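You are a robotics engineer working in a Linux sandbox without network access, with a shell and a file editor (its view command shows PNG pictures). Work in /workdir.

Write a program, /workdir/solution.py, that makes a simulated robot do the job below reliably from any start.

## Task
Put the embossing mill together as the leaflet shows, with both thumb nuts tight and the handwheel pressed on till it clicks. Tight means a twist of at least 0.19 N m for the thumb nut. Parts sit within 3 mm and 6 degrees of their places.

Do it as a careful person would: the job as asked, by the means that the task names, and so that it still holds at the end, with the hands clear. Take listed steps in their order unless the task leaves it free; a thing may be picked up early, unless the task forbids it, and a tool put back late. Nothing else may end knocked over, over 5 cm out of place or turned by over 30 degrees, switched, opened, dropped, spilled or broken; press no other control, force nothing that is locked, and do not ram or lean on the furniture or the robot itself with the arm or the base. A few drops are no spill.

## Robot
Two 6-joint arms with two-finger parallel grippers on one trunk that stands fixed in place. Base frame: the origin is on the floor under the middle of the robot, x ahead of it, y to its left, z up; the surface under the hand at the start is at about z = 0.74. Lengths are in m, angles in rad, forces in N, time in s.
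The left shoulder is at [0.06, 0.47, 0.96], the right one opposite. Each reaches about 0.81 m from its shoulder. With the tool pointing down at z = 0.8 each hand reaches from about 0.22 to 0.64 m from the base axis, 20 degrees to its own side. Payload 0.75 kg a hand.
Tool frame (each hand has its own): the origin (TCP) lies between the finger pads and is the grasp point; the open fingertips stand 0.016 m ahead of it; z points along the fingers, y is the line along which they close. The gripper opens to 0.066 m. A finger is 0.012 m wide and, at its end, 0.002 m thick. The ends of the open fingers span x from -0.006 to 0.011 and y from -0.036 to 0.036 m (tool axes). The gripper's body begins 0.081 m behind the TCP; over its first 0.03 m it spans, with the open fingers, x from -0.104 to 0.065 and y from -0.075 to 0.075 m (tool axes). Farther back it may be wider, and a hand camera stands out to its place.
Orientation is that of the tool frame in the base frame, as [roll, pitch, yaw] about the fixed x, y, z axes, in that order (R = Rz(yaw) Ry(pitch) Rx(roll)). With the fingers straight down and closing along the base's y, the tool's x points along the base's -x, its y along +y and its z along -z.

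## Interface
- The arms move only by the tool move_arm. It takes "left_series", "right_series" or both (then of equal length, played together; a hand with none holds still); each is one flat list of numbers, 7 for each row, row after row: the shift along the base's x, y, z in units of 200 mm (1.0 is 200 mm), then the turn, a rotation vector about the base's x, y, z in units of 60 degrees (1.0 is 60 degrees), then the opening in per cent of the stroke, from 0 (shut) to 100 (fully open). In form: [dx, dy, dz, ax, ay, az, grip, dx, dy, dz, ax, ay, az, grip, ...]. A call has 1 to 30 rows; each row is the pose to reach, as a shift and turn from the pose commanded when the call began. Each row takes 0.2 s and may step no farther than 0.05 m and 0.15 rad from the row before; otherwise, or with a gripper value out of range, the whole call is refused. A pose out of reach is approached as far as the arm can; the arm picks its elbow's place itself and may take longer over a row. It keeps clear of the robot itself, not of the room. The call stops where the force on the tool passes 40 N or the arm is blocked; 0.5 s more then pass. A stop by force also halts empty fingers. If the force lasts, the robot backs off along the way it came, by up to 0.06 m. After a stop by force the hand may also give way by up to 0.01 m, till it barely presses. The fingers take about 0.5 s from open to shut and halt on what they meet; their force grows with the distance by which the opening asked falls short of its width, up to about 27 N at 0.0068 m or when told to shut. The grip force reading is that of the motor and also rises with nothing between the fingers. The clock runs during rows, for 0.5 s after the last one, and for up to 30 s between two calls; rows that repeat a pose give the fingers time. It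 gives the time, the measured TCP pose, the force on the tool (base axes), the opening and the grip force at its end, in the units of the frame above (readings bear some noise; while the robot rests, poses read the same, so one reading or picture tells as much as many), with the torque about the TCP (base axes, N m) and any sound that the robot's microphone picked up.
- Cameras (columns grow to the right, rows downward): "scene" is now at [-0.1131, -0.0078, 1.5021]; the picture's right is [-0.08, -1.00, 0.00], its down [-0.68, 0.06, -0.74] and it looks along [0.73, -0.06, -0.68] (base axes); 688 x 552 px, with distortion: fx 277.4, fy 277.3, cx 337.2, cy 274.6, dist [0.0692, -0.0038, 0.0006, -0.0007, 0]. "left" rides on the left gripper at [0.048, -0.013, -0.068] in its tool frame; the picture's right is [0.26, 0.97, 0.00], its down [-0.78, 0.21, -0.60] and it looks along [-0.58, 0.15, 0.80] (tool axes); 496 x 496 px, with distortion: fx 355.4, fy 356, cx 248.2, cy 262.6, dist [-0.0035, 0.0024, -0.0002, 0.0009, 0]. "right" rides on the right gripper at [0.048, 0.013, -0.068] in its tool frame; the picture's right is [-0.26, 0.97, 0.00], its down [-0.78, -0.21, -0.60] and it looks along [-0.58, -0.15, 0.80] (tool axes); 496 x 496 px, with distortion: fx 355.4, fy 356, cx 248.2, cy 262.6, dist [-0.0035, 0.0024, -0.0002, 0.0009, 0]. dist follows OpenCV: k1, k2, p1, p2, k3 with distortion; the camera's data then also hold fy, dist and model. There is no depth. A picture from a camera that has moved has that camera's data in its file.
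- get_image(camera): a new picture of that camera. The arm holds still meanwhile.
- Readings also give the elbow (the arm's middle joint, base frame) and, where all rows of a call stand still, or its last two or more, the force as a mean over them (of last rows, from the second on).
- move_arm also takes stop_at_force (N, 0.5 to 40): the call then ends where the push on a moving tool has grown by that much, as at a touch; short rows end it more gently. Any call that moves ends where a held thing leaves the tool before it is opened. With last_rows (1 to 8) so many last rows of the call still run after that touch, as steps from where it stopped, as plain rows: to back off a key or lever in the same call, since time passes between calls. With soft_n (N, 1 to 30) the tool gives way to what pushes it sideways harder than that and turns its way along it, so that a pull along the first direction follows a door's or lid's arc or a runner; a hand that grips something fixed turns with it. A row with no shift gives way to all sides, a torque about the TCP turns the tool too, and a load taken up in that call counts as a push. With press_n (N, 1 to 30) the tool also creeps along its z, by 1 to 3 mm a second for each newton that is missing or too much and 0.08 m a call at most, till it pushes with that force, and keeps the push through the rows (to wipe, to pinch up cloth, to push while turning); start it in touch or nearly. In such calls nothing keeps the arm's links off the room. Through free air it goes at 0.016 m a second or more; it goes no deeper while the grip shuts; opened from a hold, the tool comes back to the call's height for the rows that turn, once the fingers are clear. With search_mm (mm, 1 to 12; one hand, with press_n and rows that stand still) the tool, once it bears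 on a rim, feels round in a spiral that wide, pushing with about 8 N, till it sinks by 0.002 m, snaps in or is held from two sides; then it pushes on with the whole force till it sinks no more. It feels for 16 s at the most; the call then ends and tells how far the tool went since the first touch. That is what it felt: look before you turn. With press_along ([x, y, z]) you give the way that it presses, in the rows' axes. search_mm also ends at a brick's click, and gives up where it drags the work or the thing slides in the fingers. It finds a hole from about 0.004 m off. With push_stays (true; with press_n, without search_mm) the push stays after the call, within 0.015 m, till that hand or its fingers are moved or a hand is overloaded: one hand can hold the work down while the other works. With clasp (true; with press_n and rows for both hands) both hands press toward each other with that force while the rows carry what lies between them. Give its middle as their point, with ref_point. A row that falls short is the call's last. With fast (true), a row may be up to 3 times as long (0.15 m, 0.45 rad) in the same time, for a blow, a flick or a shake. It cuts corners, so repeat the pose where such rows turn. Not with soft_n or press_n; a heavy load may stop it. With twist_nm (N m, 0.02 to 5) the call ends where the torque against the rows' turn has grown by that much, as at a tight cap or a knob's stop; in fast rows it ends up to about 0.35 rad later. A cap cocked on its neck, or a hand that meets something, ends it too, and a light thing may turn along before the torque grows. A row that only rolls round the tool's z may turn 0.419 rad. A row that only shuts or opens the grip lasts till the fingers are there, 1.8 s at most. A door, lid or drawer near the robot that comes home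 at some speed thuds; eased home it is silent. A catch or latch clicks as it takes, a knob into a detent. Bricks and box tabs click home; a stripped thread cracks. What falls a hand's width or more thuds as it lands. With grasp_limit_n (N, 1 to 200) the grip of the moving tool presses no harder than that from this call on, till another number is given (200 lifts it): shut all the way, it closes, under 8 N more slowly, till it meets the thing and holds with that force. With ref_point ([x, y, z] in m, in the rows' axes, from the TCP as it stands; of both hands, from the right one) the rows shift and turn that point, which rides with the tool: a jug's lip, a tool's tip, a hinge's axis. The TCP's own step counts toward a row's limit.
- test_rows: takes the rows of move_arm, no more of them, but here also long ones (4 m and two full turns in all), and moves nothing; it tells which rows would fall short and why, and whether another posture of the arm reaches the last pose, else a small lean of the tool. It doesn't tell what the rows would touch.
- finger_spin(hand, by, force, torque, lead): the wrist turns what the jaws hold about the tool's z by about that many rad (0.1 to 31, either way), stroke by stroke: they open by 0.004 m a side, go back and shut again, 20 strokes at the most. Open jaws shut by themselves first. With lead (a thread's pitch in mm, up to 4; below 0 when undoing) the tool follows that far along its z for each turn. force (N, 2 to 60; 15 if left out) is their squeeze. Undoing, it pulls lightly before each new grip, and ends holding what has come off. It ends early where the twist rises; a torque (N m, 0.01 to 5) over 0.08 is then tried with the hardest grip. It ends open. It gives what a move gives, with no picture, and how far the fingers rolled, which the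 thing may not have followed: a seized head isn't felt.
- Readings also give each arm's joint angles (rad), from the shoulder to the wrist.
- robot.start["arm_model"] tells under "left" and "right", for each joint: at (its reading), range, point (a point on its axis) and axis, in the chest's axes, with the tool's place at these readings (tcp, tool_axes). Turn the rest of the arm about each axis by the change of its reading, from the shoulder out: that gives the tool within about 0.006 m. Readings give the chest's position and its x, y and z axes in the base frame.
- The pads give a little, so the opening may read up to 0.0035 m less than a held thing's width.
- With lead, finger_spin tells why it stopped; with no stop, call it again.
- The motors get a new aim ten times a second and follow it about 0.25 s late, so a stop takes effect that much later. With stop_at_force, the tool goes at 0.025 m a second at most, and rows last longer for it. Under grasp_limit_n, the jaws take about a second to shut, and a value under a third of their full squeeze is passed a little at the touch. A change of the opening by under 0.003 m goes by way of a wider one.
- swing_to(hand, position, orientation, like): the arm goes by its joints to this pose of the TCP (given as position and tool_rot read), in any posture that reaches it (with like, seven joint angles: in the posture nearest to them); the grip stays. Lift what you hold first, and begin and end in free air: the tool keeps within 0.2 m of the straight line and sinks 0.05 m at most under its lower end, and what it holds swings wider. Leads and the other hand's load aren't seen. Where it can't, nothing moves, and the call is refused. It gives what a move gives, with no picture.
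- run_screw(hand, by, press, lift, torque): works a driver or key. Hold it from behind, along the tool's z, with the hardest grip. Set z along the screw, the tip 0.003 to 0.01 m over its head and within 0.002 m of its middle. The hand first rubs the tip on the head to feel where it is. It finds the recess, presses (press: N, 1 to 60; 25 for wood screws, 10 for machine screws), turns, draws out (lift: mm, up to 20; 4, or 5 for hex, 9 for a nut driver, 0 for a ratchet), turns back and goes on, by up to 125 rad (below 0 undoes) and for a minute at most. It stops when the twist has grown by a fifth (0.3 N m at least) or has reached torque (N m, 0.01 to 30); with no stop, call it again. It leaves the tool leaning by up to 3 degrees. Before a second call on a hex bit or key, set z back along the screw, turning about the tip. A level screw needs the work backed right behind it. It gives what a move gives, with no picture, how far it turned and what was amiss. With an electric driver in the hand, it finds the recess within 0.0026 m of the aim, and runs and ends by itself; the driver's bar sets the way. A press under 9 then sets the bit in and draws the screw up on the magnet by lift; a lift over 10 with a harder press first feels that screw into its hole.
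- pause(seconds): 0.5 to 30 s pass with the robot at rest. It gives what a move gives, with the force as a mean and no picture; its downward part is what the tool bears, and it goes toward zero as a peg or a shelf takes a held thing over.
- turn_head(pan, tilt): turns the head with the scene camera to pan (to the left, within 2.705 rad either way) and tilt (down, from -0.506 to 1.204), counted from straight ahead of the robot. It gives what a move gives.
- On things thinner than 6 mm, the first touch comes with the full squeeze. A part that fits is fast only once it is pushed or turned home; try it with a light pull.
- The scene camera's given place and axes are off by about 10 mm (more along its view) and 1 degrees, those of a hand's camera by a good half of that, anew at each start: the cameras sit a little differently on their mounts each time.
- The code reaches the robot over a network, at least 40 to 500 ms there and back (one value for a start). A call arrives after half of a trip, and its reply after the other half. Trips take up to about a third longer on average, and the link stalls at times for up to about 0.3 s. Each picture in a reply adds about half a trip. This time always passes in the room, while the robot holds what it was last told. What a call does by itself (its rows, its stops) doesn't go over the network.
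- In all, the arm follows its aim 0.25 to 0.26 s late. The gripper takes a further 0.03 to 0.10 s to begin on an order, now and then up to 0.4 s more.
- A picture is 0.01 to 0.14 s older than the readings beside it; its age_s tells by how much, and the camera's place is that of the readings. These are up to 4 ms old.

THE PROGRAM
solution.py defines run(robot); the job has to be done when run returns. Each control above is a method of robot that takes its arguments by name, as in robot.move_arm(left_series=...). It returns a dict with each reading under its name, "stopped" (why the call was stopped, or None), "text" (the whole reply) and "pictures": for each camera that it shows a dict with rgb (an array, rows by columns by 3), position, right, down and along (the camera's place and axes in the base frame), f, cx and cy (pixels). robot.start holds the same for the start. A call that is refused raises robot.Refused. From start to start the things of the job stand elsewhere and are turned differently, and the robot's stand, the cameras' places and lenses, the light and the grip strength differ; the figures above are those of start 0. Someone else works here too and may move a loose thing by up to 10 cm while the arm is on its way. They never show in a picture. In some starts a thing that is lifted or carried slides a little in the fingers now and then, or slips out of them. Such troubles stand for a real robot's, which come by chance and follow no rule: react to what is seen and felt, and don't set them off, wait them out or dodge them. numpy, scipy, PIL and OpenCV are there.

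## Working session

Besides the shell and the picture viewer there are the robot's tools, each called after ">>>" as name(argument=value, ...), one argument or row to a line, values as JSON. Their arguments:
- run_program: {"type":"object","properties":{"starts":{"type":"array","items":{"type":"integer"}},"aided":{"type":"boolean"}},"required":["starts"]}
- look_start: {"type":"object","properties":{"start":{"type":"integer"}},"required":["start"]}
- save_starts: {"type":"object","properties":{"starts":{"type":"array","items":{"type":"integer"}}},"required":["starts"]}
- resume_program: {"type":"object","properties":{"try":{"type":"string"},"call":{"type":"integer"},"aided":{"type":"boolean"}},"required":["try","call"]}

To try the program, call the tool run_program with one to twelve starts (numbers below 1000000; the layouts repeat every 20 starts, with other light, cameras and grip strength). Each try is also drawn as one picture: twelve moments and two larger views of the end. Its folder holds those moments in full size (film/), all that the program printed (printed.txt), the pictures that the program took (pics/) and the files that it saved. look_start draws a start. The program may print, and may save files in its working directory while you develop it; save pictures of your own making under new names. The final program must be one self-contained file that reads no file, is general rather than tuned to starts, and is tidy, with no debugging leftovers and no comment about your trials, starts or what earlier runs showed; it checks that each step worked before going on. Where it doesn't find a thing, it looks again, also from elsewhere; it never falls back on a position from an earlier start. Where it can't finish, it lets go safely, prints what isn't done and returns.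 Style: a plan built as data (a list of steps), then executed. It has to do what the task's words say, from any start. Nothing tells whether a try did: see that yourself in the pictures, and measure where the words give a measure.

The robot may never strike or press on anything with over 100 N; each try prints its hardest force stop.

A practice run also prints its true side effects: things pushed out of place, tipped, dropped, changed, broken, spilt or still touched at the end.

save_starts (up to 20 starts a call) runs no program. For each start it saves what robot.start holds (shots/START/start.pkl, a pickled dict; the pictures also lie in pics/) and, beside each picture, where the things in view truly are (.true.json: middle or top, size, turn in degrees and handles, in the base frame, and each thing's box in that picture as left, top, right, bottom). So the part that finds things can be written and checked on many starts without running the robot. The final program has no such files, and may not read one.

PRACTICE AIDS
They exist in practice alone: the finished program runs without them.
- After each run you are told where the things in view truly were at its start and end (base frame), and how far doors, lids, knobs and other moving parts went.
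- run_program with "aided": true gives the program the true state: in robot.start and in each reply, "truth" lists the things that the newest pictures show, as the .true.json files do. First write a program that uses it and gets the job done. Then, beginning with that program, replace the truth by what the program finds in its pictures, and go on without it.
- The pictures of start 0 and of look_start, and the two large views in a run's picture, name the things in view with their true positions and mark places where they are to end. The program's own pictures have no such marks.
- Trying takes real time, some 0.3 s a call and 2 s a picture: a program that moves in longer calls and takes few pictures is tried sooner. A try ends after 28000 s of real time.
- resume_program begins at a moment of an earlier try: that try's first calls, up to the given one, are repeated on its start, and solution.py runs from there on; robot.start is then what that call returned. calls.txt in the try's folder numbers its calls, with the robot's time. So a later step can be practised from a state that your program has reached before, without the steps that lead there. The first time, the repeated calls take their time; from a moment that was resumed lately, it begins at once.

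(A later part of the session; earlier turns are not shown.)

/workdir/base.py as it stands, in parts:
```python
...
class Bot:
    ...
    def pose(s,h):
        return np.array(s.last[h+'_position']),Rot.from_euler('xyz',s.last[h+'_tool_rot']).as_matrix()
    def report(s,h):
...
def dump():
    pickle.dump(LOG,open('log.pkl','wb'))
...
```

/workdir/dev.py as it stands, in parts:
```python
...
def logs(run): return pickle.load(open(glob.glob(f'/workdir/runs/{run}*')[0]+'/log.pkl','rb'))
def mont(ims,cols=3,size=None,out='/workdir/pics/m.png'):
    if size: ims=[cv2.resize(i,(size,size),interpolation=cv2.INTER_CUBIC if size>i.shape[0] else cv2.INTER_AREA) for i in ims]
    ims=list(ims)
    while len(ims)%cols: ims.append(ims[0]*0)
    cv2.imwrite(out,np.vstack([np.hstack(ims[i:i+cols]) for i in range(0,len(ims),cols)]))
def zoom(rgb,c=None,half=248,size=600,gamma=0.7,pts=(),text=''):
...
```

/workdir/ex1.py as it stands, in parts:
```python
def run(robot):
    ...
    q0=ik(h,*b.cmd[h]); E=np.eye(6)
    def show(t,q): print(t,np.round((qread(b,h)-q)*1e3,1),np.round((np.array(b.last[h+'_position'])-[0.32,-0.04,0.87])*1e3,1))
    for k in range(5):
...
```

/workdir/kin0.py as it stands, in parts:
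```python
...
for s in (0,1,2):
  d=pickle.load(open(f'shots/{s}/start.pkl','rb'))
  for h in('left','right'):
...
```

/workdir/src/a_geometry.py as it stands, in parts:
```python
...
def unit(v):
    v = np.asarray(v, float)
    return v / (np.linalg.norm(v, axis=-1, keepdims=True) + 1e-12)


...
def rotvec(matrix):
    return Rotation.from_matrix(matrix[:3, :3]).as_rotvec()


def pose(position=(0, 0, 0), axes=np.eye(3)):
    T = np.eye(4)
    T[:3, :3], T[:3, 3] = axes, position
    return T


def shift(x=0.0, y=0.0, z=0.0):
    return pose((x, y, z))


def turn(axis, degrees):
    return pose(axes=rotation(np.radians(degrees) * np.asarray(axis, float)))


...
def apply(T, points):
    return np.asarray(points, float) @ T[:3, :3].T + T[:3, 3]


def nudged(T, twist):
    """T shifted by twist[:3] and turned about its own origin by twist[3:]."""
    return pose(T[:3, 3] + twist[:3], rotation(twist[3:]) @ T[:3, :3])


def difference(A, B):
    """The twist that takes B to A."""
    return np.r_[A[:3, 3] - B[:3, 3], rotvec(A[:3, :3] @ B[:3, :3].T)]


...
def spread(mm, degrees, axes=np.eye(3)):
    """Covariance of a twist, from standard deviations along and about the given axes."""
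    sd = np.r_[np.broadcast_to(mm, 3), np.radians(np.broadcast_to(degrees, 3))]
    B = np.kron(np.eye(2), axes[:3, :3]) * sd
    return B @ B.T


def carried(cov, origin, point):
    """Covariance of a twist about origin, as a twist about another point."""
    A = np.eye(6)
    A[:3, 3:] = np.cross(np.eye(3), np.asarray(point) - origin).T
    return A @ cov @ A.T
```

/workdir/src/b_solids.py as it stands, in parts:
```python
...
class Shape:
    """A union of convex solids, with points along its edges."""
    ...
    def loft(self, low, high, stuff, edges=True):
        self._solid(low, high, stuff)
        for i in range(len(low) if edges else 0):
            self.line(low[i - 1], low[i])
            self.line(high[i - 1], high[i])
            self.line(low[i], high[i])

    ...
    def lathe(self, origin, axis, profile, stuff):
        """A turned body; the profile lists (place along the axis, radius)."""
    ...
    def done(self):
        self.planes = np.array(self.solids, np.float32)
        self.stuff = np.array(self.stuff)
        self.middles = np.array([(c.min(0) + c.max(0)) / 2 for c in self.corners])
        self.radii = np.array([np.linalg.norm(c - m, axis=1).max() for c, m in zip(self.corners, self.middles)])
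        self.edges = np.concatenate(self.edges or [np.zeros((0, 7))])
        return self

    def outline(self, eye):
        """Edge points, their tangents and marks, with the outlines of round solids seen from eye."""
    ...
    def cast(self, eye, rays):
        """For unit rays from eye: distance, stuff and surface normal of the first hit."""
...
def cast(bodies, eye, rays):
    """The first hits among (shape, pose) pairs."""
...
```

View /workdir/pics/m.png

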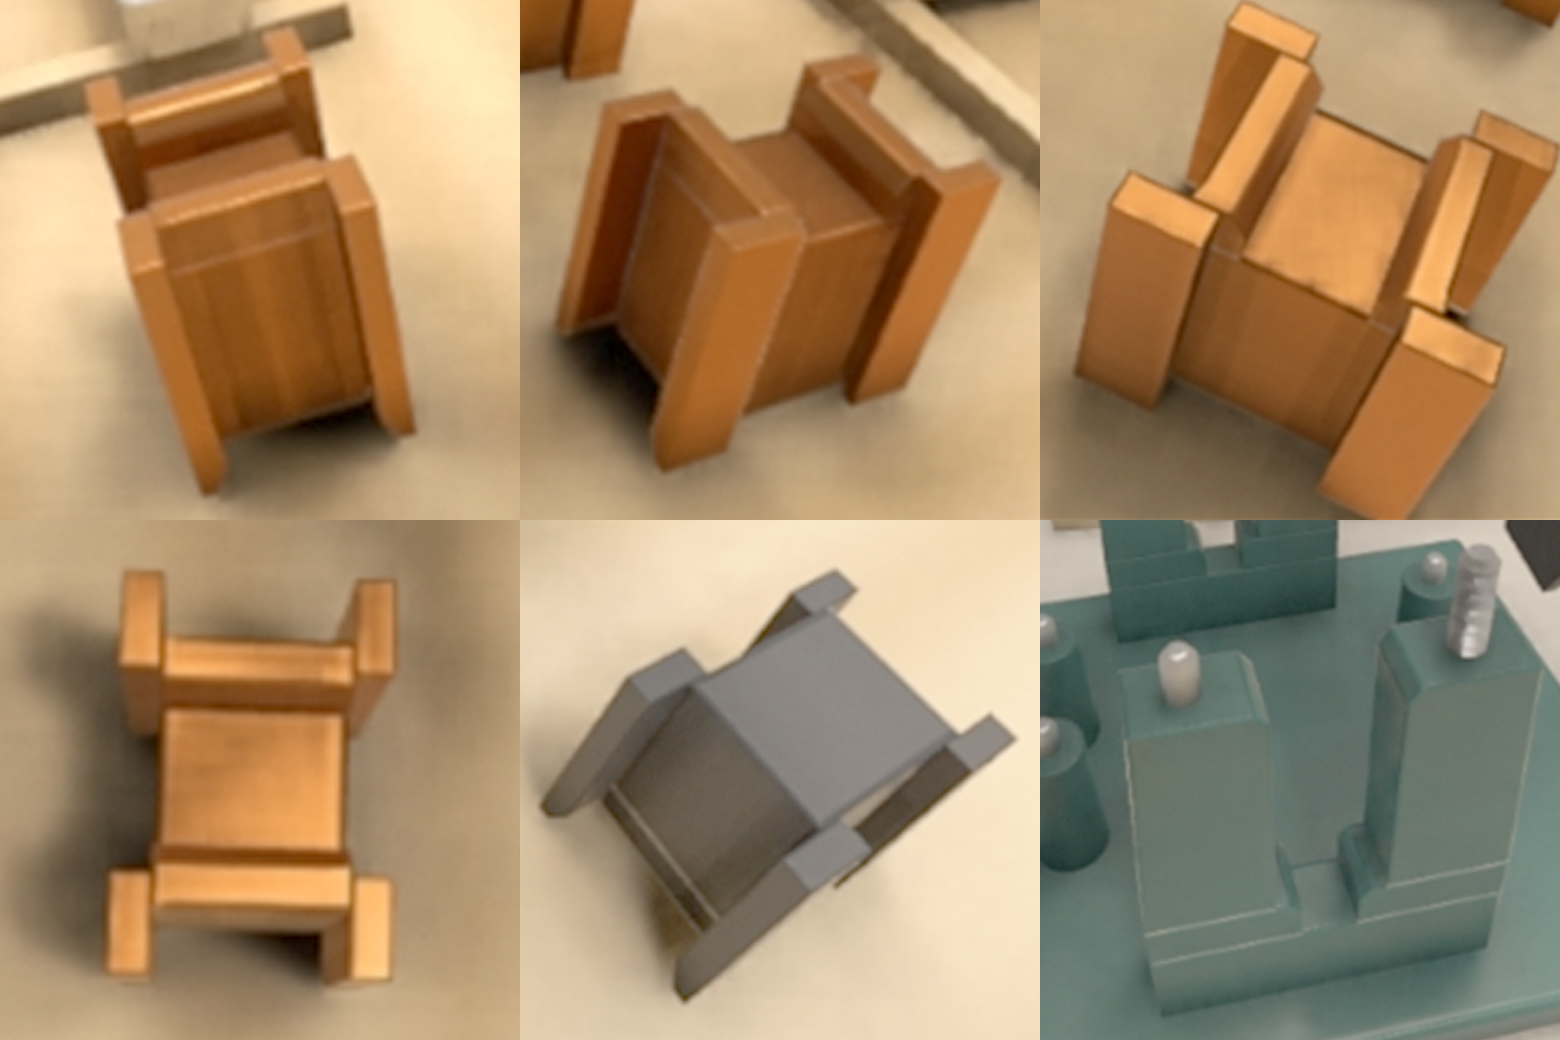

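```bash
cd /workdir; cat > src/d_fitting.py <<'E'
# ---------------------------------------------------------------- fitting models to pictures

@dataclass
class Fit:
    pose: np.ndarray
    cov: np.ndarray
    score: float        # share of the expected edges that the picture shows
    count: int          # number of expected edge points


class Picture:
    """One picture, with its camera's pose and the solids that ride in front of the camera."""

    BINS = 8

    def __init__(self, data, camera=None, fingers=()):
        self.rgb = np.asarray(data['rgb'])
        self.size = np.array(self.rgb.shape[1::-1])
        self.focal = np.array([data['f'], data.get('fy', data['f'])])
        self.centre = np.array([data['cx'], data['cy']])
        self.dist = np.array(data.get('dist', np.zeros(5)), float)
        self.camera = self.reported(data) if camera is None else camera
        self.fingers = list(fingers)
        self.smooth = cv2.GaussianBlur(self.rgb.astype(np.float32), (0, 0), 0.9)
        mixed = self.smooth @ np.array([[0.4, 1.5, 0], [0.4, -1.5, 1.2], [0.2, 0, -1.2]], np.float32)
        self.dx, self.dy = (cv2.Sobel(mixed, -1, a, 1 - a, scale=0.125) for a in (1, 0))
        self.level = 1.2 + 0.022 * cv2.GaussianBlur(mixed[..., 0], (0, 0), 3)
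        self._maps = {}

    @staticmethod
    def reported(data):
        axes = np.array([data['right'], data['down'], data['along']]).T
        return pose(np.array(data['position']) * 1000, Rotation.from_matrix(axes).as_matrix())

    @property
    def eye(self):
        return self.camera[:3, 3]

    def project(self, points):
        c = apply(inv(self.camera), points)
        x, y = np.moveaxis(np.clip(c[..., :2] / np.maximum(c[..., 2:], 1e-3), -3, 3), -1, 0)
        k1, k2, p1, p2, k3 = self.dist
        r = x * x + y * y
        radial = 1 + np.minimum(r, 4) * (k1 + np.minimum(r, 4) * (k2 + r * k3))
        return self.centre + self.focal * np.stack([x * radial + 2 * p1 * x * y + p2 * (r + 2 * x * x),
                                                    y * radial + 2 * p2 * x * y + p1 * (r + 2 * y * y)], -1)

    def rays(self, pixels):
        flat = ((np.array(pixels, float).reshape(-1, 1, 2) - self.centre) / self.focal)
        flat = cv2.undistortPoints(flat, np.eye(3), self.dist)[:, 0]
        return unit(np.c_[flat, np.ones(len(flat))] @ self.camera[:3, :3].T)

    def on_plane(self, pixels, z):
        rays = self.rays(pixels)
        return self.eye + rays * (z - self.eye[2]) / np.minimum(rays[:, 2:], -1e-3)

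    def inside(self, pixels, margin=3):
        return ((pixels > margin) & (pixels < self.size - 1 - margin)).all(-1)

    @staticmethod
    def sample(image, pixels):
        pixels = np.asarray(pixels, np.float32)
        return cv2.remap(image, pixels[..., 0], pixels[..., 1], cv2.INTER_LINEAR, borderMode=cv2.BORDER_REPLICATE)

    def edge_maps(self, blur):
        """For each edge direction, how near each pixel is to such an edge."""
        if blur not in self._maps:
            xx, xy, yy = ((a * b).sum(-1) for a, b in ((self.dx, self.dx), (self.dx, self.dy), (self.dy, self.dy)))
            disc = cv2.getStructuringElement(cv2.MORPH_ELLIPSE, (2 * (blur // 2) + 1,) * 2)
            maps = []
            for phase in np.arange(self.BINS) * np.pi / self.BINS:
                c, s = np.cos(phase), np.sin(phase)
                across = c * c * xx + 2 * c * s * xy + s * s * yy
                strength = np.maximum(across - 3 * (xx + yy - across), 0).astype(np.float32)
                near = cv2.GaussianBlur(cv2.dilate(strength / (strength + self.level ** 2), disc), (0, 0), blur / 2)
                near -= 0.5 * cv2.blur(near, (4 * blur + 5,) * 2)
                near[[0, -1], :] = near[:, [0, -1]] = 0.15
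                maps.append(near)
            self._maps[blur] = np.array(maps)
        return self._maps[blur]


class Edges:
    """The edge points of a shape that a picture should show."""

    def __init__(self, picture, shape, T, others=(), limit=700):
        self.picture = picture
        points, tangents, marks = shape.outline(apply(inv(T), picture.eye))
        world = apply(T, points)
        pixels = picture.project(world)
        along = picture.project(world + 0.1 * tangents @ T[:3, :3].T) - pixels
        distance = np.linalg.norm(world - picture.eye, axis=1)
        density = np.linalg.norm(along, axis=1) * 10 * distance / picture.focal[0]
        keep = np.nonzero(picture.inside(pixels) & (density > 0.25) & (distance > 20))[0]
        keep = keep[np.linspace(0, len(keep) - 1, min(len(keep), 3 * limit)).astype(int)]
        self.points, self.tangents, self.weight = points[:0], tangents[:0], np.zeros(0)
        if len(keep) == 0:
            return
        bodies = [(shape, T)] + list(others) + picture.fingers
        keep = keep[cast(bodies, picture.eye, picture.rays(pixels[keep]))[0] > distance[keep] - 1.0]
        if len(keep) == 0:
            return
        normals = unit(along[keep] @ [[0, 1], [-1, 0]])
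        (d0, s0, n0), (d1, s1, n1) = (cast(bodies, picture.eye, picture.rays(pixels[keep] + k * normals))
                                      for k in (-1.6, 1.6))
        step = np.abs(np.minimum(d0, 1e4) - np.minimum(d1, 1e4))
        weight = np.select([marks[keep] | (s0 != s1), (n0 * n1).sum(1) < 0.8, step > 6], [1.0, 0.6, 0.3], 0.0)
        weight *= (np.minimum(d0, d1) > distance[keep] - 4) & (s0 != GUARD) & (s1 != GUARD)
        self.index = keep[weight > 0]
        self.points, self.tangents = points[self.index], tangents[self.index]
        self.weight = (weight * np.minimum(density[keep], 1))[weight > 0]
        self.sides = np.c_[s0, s1][weight > 0]

    def linearise(self, T):
        """Pixels, normals in the picture, and how the pixels move with a twist of T."""
        project, arm = self.picture.project, self.points @ T[:3, :3].T
        world = arm + T[:3, 3]
        pixels = project(world)
        rate = np.stack([project(world + 0.05 * e) - pixels for e in np.eye(3)], -1) * 20
        normals = unit(np.einsum('nij,nj->ni', rate, self.tangents @ T[:3, :3].T) @ [[0, 1], [-1, 0]])
        return pixels, normals, np.concatenate([rate, np.cross(arm[:, None], rate)], -1)

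    def match(self, pixels, normals, reach):
        """The offset of the likeliest edge along each normal, and how clear that edge is."""
        picture = self.picture
        offsets = np.arange(-np.ceil(2 * reach + 1), np.ceil(2 * reach + 1) + 0.1, 0.5)
        line = pixels[:, None] + offsets[:, None] * normals[:, None]
        tangents = (normals @ [[0, -1], [1, 0]])[:, None]
        dx, dy = (sum(picture.sample(d, line + k * tangents) for k in (-1.5, 0, 1.5)) / 3
                  for d in (picture.dx, picture.dy))
        nx, ny = normals[:, 0, None, None], normals[:, 1, None, None]
        across, along = ((dx * nx + dy * ny) ** 2).sum(-1), ((dy * nx - dx * ny) ** 2).sum(-1)
        strength = np.maximum(across - 2 * along, 0)
        clear = strength / (strength + picture.sample(picture.level, pixels[:, None]) ** 2)
        peak = np.zeros_like(clear)
        peak[:, 1:-1] = (across[:, 1:-1] >= across[:, :-2]) & (across[:, 1:-1] > across[:, 2:])
        best = (peak * clear * strength ** 0.15 * np.exp(-0.5 * (offsets / reach) ** 2)).argmax(1)
        best, rows = np.clip(best, 1, len(offsets) - 2), np.arange(len(best))
        a, b, c = (np.sqrt(across[rows, best + k]) for k in (-1, 0, 1))
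        between = np.clip(0.5 * (a - c) / np.minimum(a - 2 * b + c, -1e-6), -1, 1)
        return offsets[best] + 0.5 * between, (clear * peak)[rows, best]

    def refine(self, T, prior, information, reaches):
        """Robust least squares of the pose against the picture's edges and the prior."""
        for reach in reaches:
            pixels, normals, rate = self.linearise(T)
            offset, clear = self.match(pixels, normals, reach)
            J = np.einsum('ni,nik->nk', normals, rate)
            step = np.zeros(6)
            for _ in range(3):
                agree = 1 / (1 + ((offset - J @ step) / (0.6 * reach)) ** 2) ** 2
                w = self.weight * clear * agree * 0.35
                H = information + J.T @ (J * w[:, None])
                step = np.linalg.solve(H, J.T @ (w * offset) + information @ difference(prior, T))
            T = nudged(T, step)
        shown = clear * np.exp(-0.5 * ((offset - J @ step) / 0.9) ** 2)
        return Fit(T, np.linalg.inv(H), float(shown @ self.weight / (self.weight.sum() + 8)), len(shown))

    def search(self, T, cov, keep=5):
        """Likely poses within the prior's spread, by a random search over blurred edge maps."""
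        rng = np.random.default_rng(0)
        pixels, normals, rate = self.linearise(T)
        root = np.linalg.cholesky(cov)
        some = rng.choice(len(pixels), min(len(pixels), 220), replace=False, p=self.weight / self.weight.sum())
        pixels, normals, weight = pixels[some], normals[some], self.weight[some] / self.weight[some].sum()
        rate = (rate[some] @ root).reshape(-1, 6)
        bins = np.round(np.arctan2(normals[:, 1], normals[:, 0]) * Picture.BINS / np.pi).astype(int) % Picture.BINS
        metric = rate.T @ rate / len(some)

        def rate_all(guesses, blur):
            at = (guesses @ rate.T).astype(np.float32).reshape(len(guesses), -1, 2) + (pixels + 0.5).astype(np.float32)
            at = np.clip(at.astype(np.int32), 0, self.picture.size - 1)
            return self.picture.edge_maps(blur)[bins, at[..., 1], at[..., 0]] @ weight - 0.004 * (guesses ** 2).sum(1)

        def best_apart(guesses, scores, count, gap):
            chosen = []
            while len(chosen) < count and np.isfinite(scores.max()):
                chosen.append(guesses[scores.argmax()])
                away = guesses - chosen[-1]
                scores = np.where(((away @ metric) * away).sum(1) < gap ** 2, -np.inf, scores)
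            return np.array(chosen)

        guesses = rng.normal(size=(int(np.clip(12 * np.trace(metric), 300, 6000)), 6)) * 1.2
        guesses = best_apart(guesses, rate_all(guesses, 8), 4 * keep, 7)
        for blur, stride, count in ((8, 4.0, 3 * keep), (4, 2.5, 3 * keep), (4, 1.6, 2 * keep), (2, 1.2, keep)):
            steps = rng.normal(size=(len(guesses), 90, 6)) @ np.linalg.cholesky(
                np.linalg.inv(metric / stride ** 2 + 2 * np.eye(6))).T
            guesses = np.r_[guesses, (guesses[:, None] + steps).reshape(-1, 6)]
            guesses = best_apart(guesses, rate_all(guesses, blur), count, blur + 1)
        return [nudged(T, root @ g) for g in guesses]


def fit(picture, shape, prior, cov, others=(), keep=5):
    """The pose of a shape in a picture, given a prior pose and its covariance."""
    edges = Edges(picture, shape, prior, others)
    if len(edges.points) < 15:
        return Fit(prior, cov, 0.0, len(edges.points))
    information = np.linalg.inv(cov)

    def merit(found):
        off = difference(found.pose, prior)
        return found.score - 0.003 * off @ information @ off

    fits = []
    for start in [prior] + edges.search(prior, cov, keep):
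        fits.append(edges.refine(start, prior, information, (3, 2, 1.5, 1.2)))
    results = []
    for found in sorted(fits, key=merit)[-2:]:
        for reaches in ((2.5, 1.8, 1.3), (1.3, 1.0, 1.0)):
            edges = Edges(picture, shape, found.pose, others)
            found = (edges.refine(found.pose, prior, information, reaches) if len(edges.points) >= 15
                     else Fit(prior, cov, 0.0, len(edges.points)))
        results.append(found)
    return max(results, key=merit)


E
cat > pm.py <<'E'
# parametric models for measuring
from dev import *
import dev
GREEN,STEEL,BRONZE,BLACK,BRASS,WHITE,RED,WOOD,FINGER,GUARD=range(1,11)
dev.GUARD=GUARD
V=lambda *a:np.array(a,float)
def frame(p):
    s=Shape(2.5)
    s.box((-75,75),(-86,86),(0,p['base']),GREEN)
    for sx in(-1,1):
        x=sx*p['hx']; xs=(x-p['ht'],x+p['ht'])
        s.box(xs,(-p['hy'],p['hy']),(p['base'],p['floor']),GREEN)
        for sy in(-1,1):
            s.box(xs,(sy*p['notch'],sy*p['hy']),(p['floor'],p['step']),GREEN)
            s.box(xs,(sy*p['slot'],sy*p['hy']),(p['step'],p['top']-p['ch']),GREEN)
            s.box(xs,(sy*p['slot'],sy*p['hy']),(p['top']-p['ch'],p['top']),GREEN,top=(xs,(sy*(p['slot']+p['cw']),sy*p['hy'])))
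            o=V(sx*p['px'],sy*p['py'],0)
            s.lathe(o,EZ,[(p['base'],p['pr']),(p['pz'],p['pr'])],GREEN)
            s.lathe(o,EZ,[(p['pz'],p['qr']),(p['qz']-2.5,p['qr']),(p['qz'],p['qr']-1.3)],STEEL)
        s.lathe(V(x,-p['sy'],0),EZ,[(p['top'],p['dr']),(p['dz']-2.5,p['dr']),(p['dz'],p['dr']-1.3)],STEEL)
        s.lathe(V(x,p['sy'],0),EZ,[(p['top'],p['sr']),(p['sz']-1,p['sr']),(p['sz'],p['sr']-0.8)],STEEL)
    return s.done()
FR=dict(base=10,hx=56,ht=7,hy=32,floor=28,notch=5.5,step=36,slot=10,top=92,ch=3,cw=3,px=16,py=47,pr=8,pz=44,qr=2.6,qz=51,sy=22,dr=3,dz=101,sr=3,sz=114)
def show(pic,shape,T,others=(),half=None,size=600,text='',gamma=0.7):
    e=Edges(pic,shape,T,others); px=pic.project(apply(T,e.points)) if len(e.points) else np.zeros((0,2))
    c=None if half is None else pic.project(T[:3,3])
    return zoom(pic.rgb,c,half or 248,size,gamma,[(px,(0,255,255))],text)
def bundle(build,P,obs,free,reaches=(4,3,2,1.5,1.2,1,1),sd=2.0):
    """obs: list of [picture, T, others]; refines poses (weak prior) and free params"""
    P=dict(P); P0=dict(P)
    for reach in reaches:
        s=build(P); ds=[]
        for k in free:
            for eps in(0.003,-0.003):
                t=build({**P,k:P[k]+eps})
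                if len(t.outline(V(100,200,300))[0])==len(s.outline(V(100,200,300))[0]): break
            ds.append((t,eps))
        n=len(free); H=np.eye(n)/sd**2; g=np.array([P0[k]-P[k] for k in free])/sd**2; back=[];sc=[]
        for o in obs:
            pic,T,others=o[:3]
            e=Edges(pic,s,T,others)
            if len(e.points)<20: back.append(None); continue
            px,nr,rate=e.linearise(T); off,clear=e.match(px,nr,reach)
            J=np.einsum('ni,nik->nk',nr,rate); eye=apply(inv(T),pic.eye)
            D=np.array([((pic.project(apply(T,t.outline(eye)[0][e.index]))-px)*nr).sum(1)/eps for t,eps in ds]).T
            w=e.weight*clear/(1+(off/(0.6*reach))**2)**2*0.35
            A=J.T@(J*w[:,None])+np.linalg.inv(spread(5,3)); B=J.T@(D*w[:,None]); a=J.T@(w*off)
            H+=D.T@(D*w[:,None])-B.T@np.linalg.solve(A,B); g+=D.T@(w*off)-B.T@np.linalg.solve(A,a); back.append((A,B,a))
            sc.append((clear*np.exp(-.5*(off/.9)**2))@e.weight/e.weight.sum())
        d=np.linalg.solve(H,g)
        for k,x in zip(free,d): P[k]+=x
        for o,b in zip(obs,back):
            if b: o[1]=nudged(o[1],np.linalg.solve(b[0],b[2]-b[1]@d))
    print('score',np.round(sc,2))
    print({k:round(float(P[k]),2) for k in P},'sd',np.sqrt(np.diag(np.linalg.inv(H))))
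    return P
E
cat > t.py <<'E'
from pm import *
L=logs('006')
mont([zoom(L[i]['pic']['rgb'],gamma=0.35,size=496) for i in (6,7,8,9)]+[zoom(logs('007_start0')[i]['pic']['rgb'][::-1,::-1],(200,230),110,gamma=0.4,size=496) for i in (0,1)],3)
print([(d['tag'],d[d['cam']+'_grip_width']) for d in L[:12]])
E
python3 t.py
```

```text
[('f100', 0.066), ('f75', 0.0501), ('f50', 0.0328), ('f25', 0.016), ('f0', 0.0), ('f100', 0.0659), ('f100', 0.0663), ('f75', 0.0502), ('f50', 0.0328), ('f25', 0.0162), ('f0', 0.0), ('f100', 0.0653)]
```

View /workdir/pics/m.png

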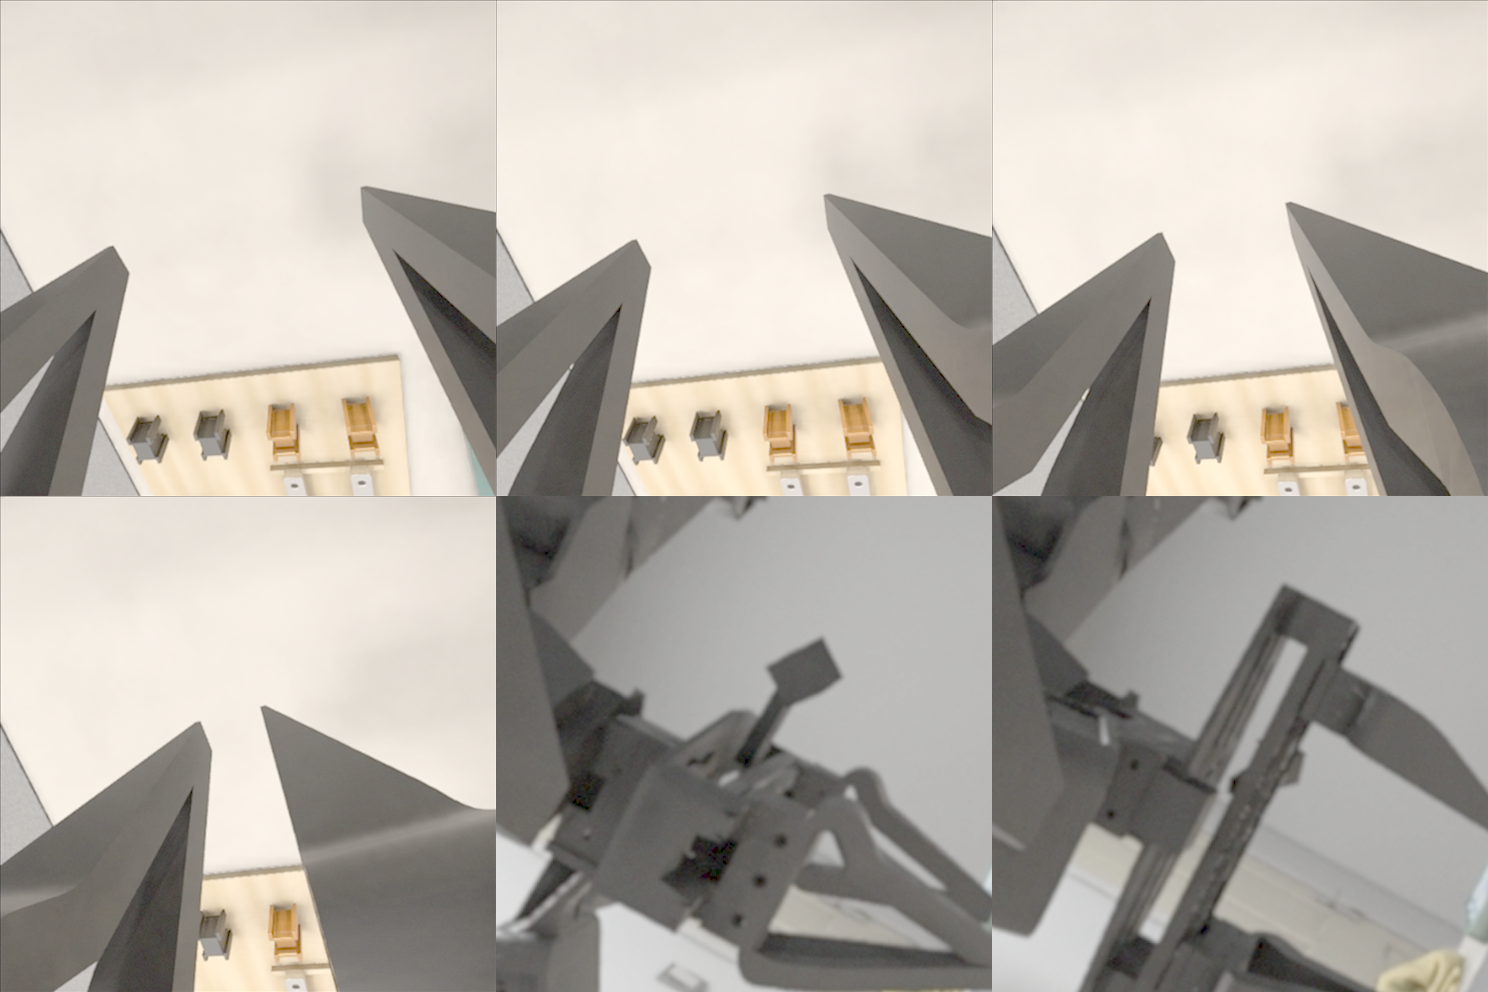

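```bash
cd /workdir; cat > t.py <<'E'
from pm import *
from scipy.optimize import least_squares
from scipy.spatial import ConvexHull
def tool(d,h): return pose(np.array(d[h+'_position'])*1000,Rotation.from_euler('xyz',d[h+'_tool_rot']).as_matrix())
S=[pickle.load(open(f'shots/{s}/start.pkl','rb')) for s in range(20)]
M={}
np.set_printoptions(precision=4)
for h in('left','right'):
    Ts=[inv(tool(d,h))@Picture.reported(d['pictures'][h]) for d in S]
    M[h]=pose(np.mean([T[:3,3] for T in Ts],0),Rotation.from_matrix([T[:3,:3] for T in Ts]).mean().as_matrix())
    print(h,M[h][:3,3],rotvec(M[h]),np.std([difference(T,M[h]) for T in Ts],0), {(d['pictures'][h]['f'],d['pictures'][h]['cx']) for d in S})
np.set_printoptions(precision=2)
def contour(pic):
    g=pic.smooth.mean(2); m=(g<62).astype(np.uint8)
    m=cv2.morphologyEx(m,cv2.MORPH_OPEN,np.ones((3,3)))
    cs,_=cv2.findContours(m,cv2.RETR_EXTERNAL,cv2.CHAIN_APPROX_NONE)
    P=np.concatenate([c[:,0] for c in cs if len(c)>300]).astype(float)[::3]
    P=P[pic.inside(P,6)]
    G=np.c_[pic.sample(pic.dx[...,0],P[None])[0],pic.sample(pic.dy[...,0],P[None])[0]]; n=unit(G)
    o=np.arange(-5,5.1,0.25); pr=pic.sample(g,P[:,None]+o[:,None]*n[:,None]); lo,hi=pr[:,0],pr[:,-1]
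    k=((pr<((lo+hi)/2)[:,None]).sum(1)-0.5)*0.25-5
    ok=(hi>110)&(lo<62)
    return (P+n*k[:,None])[ok]
obs=[]
for s in range(20):
    for h in M: obs.append((s,h,S[s][h+'_grip_width']*1000,Picture(S[s]['pictures'][h])))
L=logs('006')
for i in(1,2,3,7,8,9): d=L[i]; obs.append((0,d['cam'],d[d['cam']+'_grip_width']*1000,Picture(d['pic'])))
C=[contour(o[3]) for o in obs]
def verts(p,w,sg):
    a,t,x0,x1,tb,y0,yb,ta=p
    y=w/2+y0; Z=-35
    return np.array([(-a,y,16),(a,y,16),(a,y+t,16),(-a,y+t,16),(x0,y+yb,Z),(x1,y+yb,Z),(x1,y+yb+tb,Z),(x0,y+yb+ta,Z)])*[1,sg,1]
def dist(pic,P,p,w):
    out=[]
    for sg in(1,-1):
        u=pic.project(verts(p,w,sg)); eq=ConvexHull(u).equations
        out.append((P@eq[:,:2].T+eq[:,2]).max(1))
    return np.minimum(*out)
keys=sorted({o[:2] for o in obs}); cam={k:np.zeros(6) for k in keys}
p=np.array([5.,1.5,-18,27,16,0,0,16]); sd=np.r_[5,5,5,[.01]*3]
def res(k,c,p):
    r=[]
    for o,P in zip(obs,C):
        if o[:2]==k: o[3].camera=nudged(M[o[1]],c); r.append(dist(o[3],P,p,o[2]))
    return np.concatenate(r)
for it,fs in enumerate((20,10,5,3,2,1,1,.7,.7,.7,.7)):
    H=np.eye(8)*0.01;g=np.zeros(8)
    for k in keys:
        for _ in range(3):
            r=res(k,cam[k],p); J=np.array([(res(k,cam[k]+e*sd*1e-3,p)-r)/(1e-3*(e@sd)) for e in np.eye(6)]).T
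            w=0.1/(1+(r/fs)**2)**2; A=J.T@(J*w[:,None])+np.diag(sd**-2.); a=-J.T@(w*r)-cam[k]/sd**2
            cam[k]=cam[k]+np.linalg.solve(A,a)
        r=res(k,cam[k],p); D=np.array([(res(k,cam[k],p+e*1e-2)-r)/1e-2 for e in np.eye(8)]).T
        a=-J.T@(w*r)-cam[k]/sd**2; B=J.T@(D*w[:,None])
        H+=D.T@(D*w[:,None])-B.T@np.linalg.solve(A,B); g+=-D.T@(w*r)-B.T@np.linalg.solve(A,a)
    p=p+np.linalg.solve(H,g)
print(p,np.sqrt(np.diag(np.linalg.inv(H))))
for h in M:
    c=np.array([cam[k] for k in keys if k[1]==h])*np.r_[1,1,1,[57.3]*3]; print(h,c.mean(0),c.std(0),c[0])
print([round(float(np.median(np.abs(res(k,cam[k],p)))),2) for k in keys])
ims=[]
for i in(0,7,42,45):
    o=obs[i]; o[3].camera=nudged(M[o[1]],cam[o[:2]]); d=dist(o[3],C[i],p,o[2])
    ims.append(zoom(o[3].rgb,size=400,pts=[(C[i][abs(d)<1],(0,255,0)),(C[i][abs(d)>=1],(0,0,255)),(o[3].project(np.r_[verts(p,o[2],1),verts(p,o[2],-1)]),(255,255,0))]))
mont(ims,4)
pickle.dump((M,cam,p),open('mount.pkl','wb'))
E
time python3 t.py
```

```text
left [ 47.722  -12.4007 -68.2291] [-0.5439 -0.4185  1.264 ] [1.266  1.1947 0.2064 0.0013 0.0011 0.0013] {(355.4, 248.2)}
right [ 47.5638  12.6784 -67.1324] [-0.4483 -0.5822  1.7591] [0.6055 0.4885 0.5011 0.0012 0.0008 0.0009] {(355.4, 248.2)}
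[  4.84   2.56 -24.2   14.79  19.93  -0.4    5.63  10.83] [0.07 0.28 0.25 0.21 0.4  0.08 0.13 0.91]
left [-3.8  -0.5   0.13 -0.11 -0.04  0.07] [4.3  2.56 4.41 0.16 0.17 0.25] [-5.2  -5.6  -1.71  0.15 -0.08  0.1 ]
right [-1.25 -0.37 -0.15  0.15  0.    0.03] [5.58 3.81 4.98 0.15 0.15 0.16] [-0.32  3.78  4.11  0.14 -0.13 -0.09]
[1.05, 0.46, 0.3, 0.35, 0.28, 0.37, 0.35, 0.78, 0.62, 0.35, 0.51, 0.39, 0.31, 0.33, 0.42, 0.37, 2.95, 0.32, 11.47, 0.32, 0.66, 2.48, 0.44, 0.41, 1.59, 0.28, 0.34, 0.33, 0.33, 0.31, 2.25, 0.38, 0.63, 0.39, 0.38, 0.4, 14.43, 0.35, 0.63, 0.39]
real	0m8.326s
user	0m7.295s
sys	0m1.088s
```

View /workdir/pics/m.png

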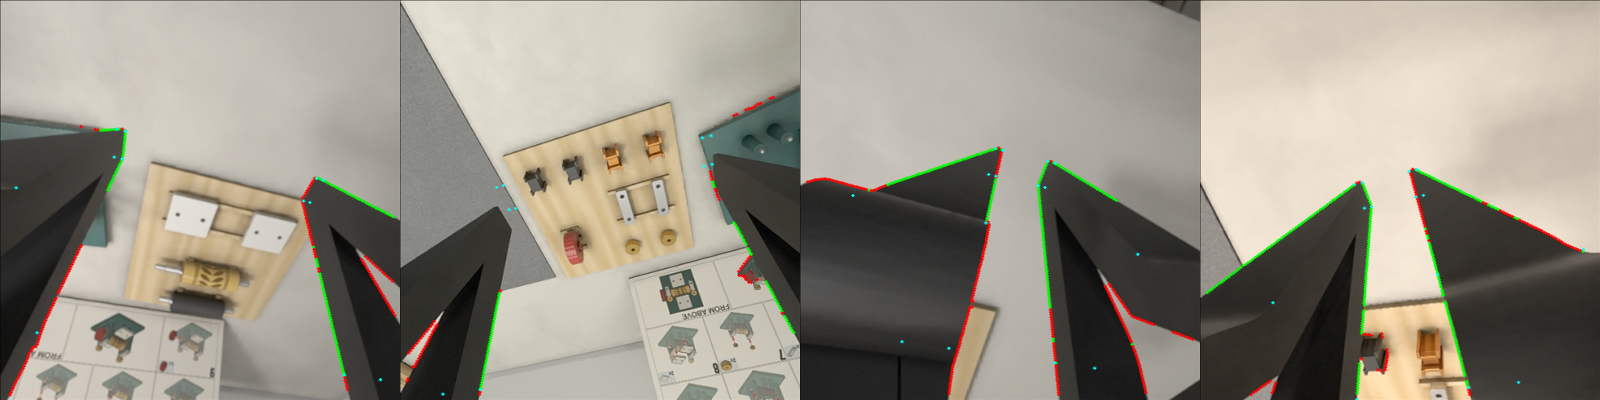

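```bash
cd /workdir; cat >> pm.py <<'E'
def fingers(w):
    s=Shape()
    for sg in(1,-1):
        def sec(z,x0,x1,y0,y1): return [(x0,sg*(w/2+y0),z),(x1,sg*(w/2+y0),z),(x1,sg*(w/2+y1),z),(x0,sg*(w/2+y1),z)]
        a,b,c=sec(16.3,-2.5,7.8,-0.6,2.5),sec(-35,-22,18,4.8,26),sec(-52,-28,25,6,28)
        s.loft(a,b,GUARD,False); s.loft(b,c,GUARD,False); s.loft(c,sec(-75,-28,22,8,28),GUARD,False)
    return s.done()
M,CAMFIT,_=pickle.load(open('/workdir/mount.pkl','rb'))
def picture(d,start=0):
    h=d['cam']; pic=Picture(d['pic'])
    tool=pic.camera@inv(M[h]); mount=shift(2.6)@nudged(M[h],CAMFIT[start,h])
    pic.camera=tool@mount; pic.tool=tool; pic.fingers=[(fingers(d[h+'_grip_width']*1000),tool)]
    return pic
def planar(x,y,z,yaw): return shift(x,y,z)@turn(EZ,yaw)
E
cat > t.py <<'E'
from pm import *
L=logs('004')[3:9]+[logs('006')[i] for i in(12,38,39)]
T0=planar(528,-72,740,-82); s=frame(FR); obs=[]
for d in L:
    pic=picture(d); t=time.time()
    cov=carried(spread(5,2.5),pic.tool[:3,3],T0[:3,3])
    f=fit(pic,s,T0,cov); obs.append([pic,f.pose,[]])
    print(round(f.score,2),f.count,round(time.time()-t,2))
P=bundle(frame,FR,obs,[k for k in FR if k!='sz'],sd=3)
s=frame(P)
for o in obs:
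    true_tool=T0@inv(o[1])@o[0].tool
    print(o[0].tool[:3,3],difference(true_tool,o[0].tool)*np.r_[1,1,1,[57.3]*3])
mont([show(o[0],s,o[1]) for o in obs[:6]],3)
pickle.dump([o[1] for o in obs],open('fr.pkl','wb'))
E
time python3 t.py
```

```text
0.42 797 0.74
0.42 761 0.76
0.46 888 0.79
0.53 776 0.72
0.5 750 0.66
0.44 896 0.71
0.46 666 0.61
0.42 493 0.38
0.45 397 0.37
score [0.45 0.46 0.58 0.62 0.56 0.53 0.53 0.51 0.52]
{'base': 10.8, 'hx': 55.66, 'ht': 6.9, 'hy': 32.03, 'floor': 32.02, 'notch': 5.46, 'step': 38.73, 'slot': 10.52, 'top': 93.9, 'ch': 3.18, 'cw': 2.01, 'px': 16.2, 'py': 46.98, 'pr': 7.71, 'pz': 45.9, 'qr': 2.85, 'qz': 52.16, 'sy': 22.26, 'dr': 2.88, 'dz': 102.8, 'sr': 2.92, 'sz': 114.0} sd [0.29 0.09 0.05 0.12 0.57 0.22 0.75 0.08 0.29 0.68 0.24 0.16 0.15 0.17 0.42 0.17 0.47 0.09 0.08 0.33 0.07]
[ 474.25 -123.48  876.31] [ 0.59 -2.48 -3.7  -2.27  0.35  0.38]
[453.27 -76.38 885.55] [ 1.28 -0.24  0.13 -2.88 -1.09 -0.53]
[ 524.93 -146.03  884.89] [-0.68 -3.99 -4.87 -2.89  0.19  0.21]
[ 515.62 -105.3   891.18] [-2.51  0.65 -5.41 -3.15  0.26  0.61]
[510.96 -88.47 878.33] [ 3.9  -1.79 -0.13 -2.51 -0.91 -0.43]
[ 549.51 -121.57  895.4 ] [ 0.93 -0.55 -6.86 -2.72  0.87  0.45]
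[ 455.38 -103.1   918.64] [ 1.15 -2.17 -1.08 -3.12 -1.14 -0.68]
[ 515.59 -128.38  872.22] [-0.42 -2.56 -1.28 -3.14 -1.01 -0.69]
[ 513.12 -129.42  821.  ] [ 1.18 -3.13 -2.65 -3.02 -1.   -0.1 ]
real	0m18.437s
user	0m20.854s
sys	0m0.527s
```

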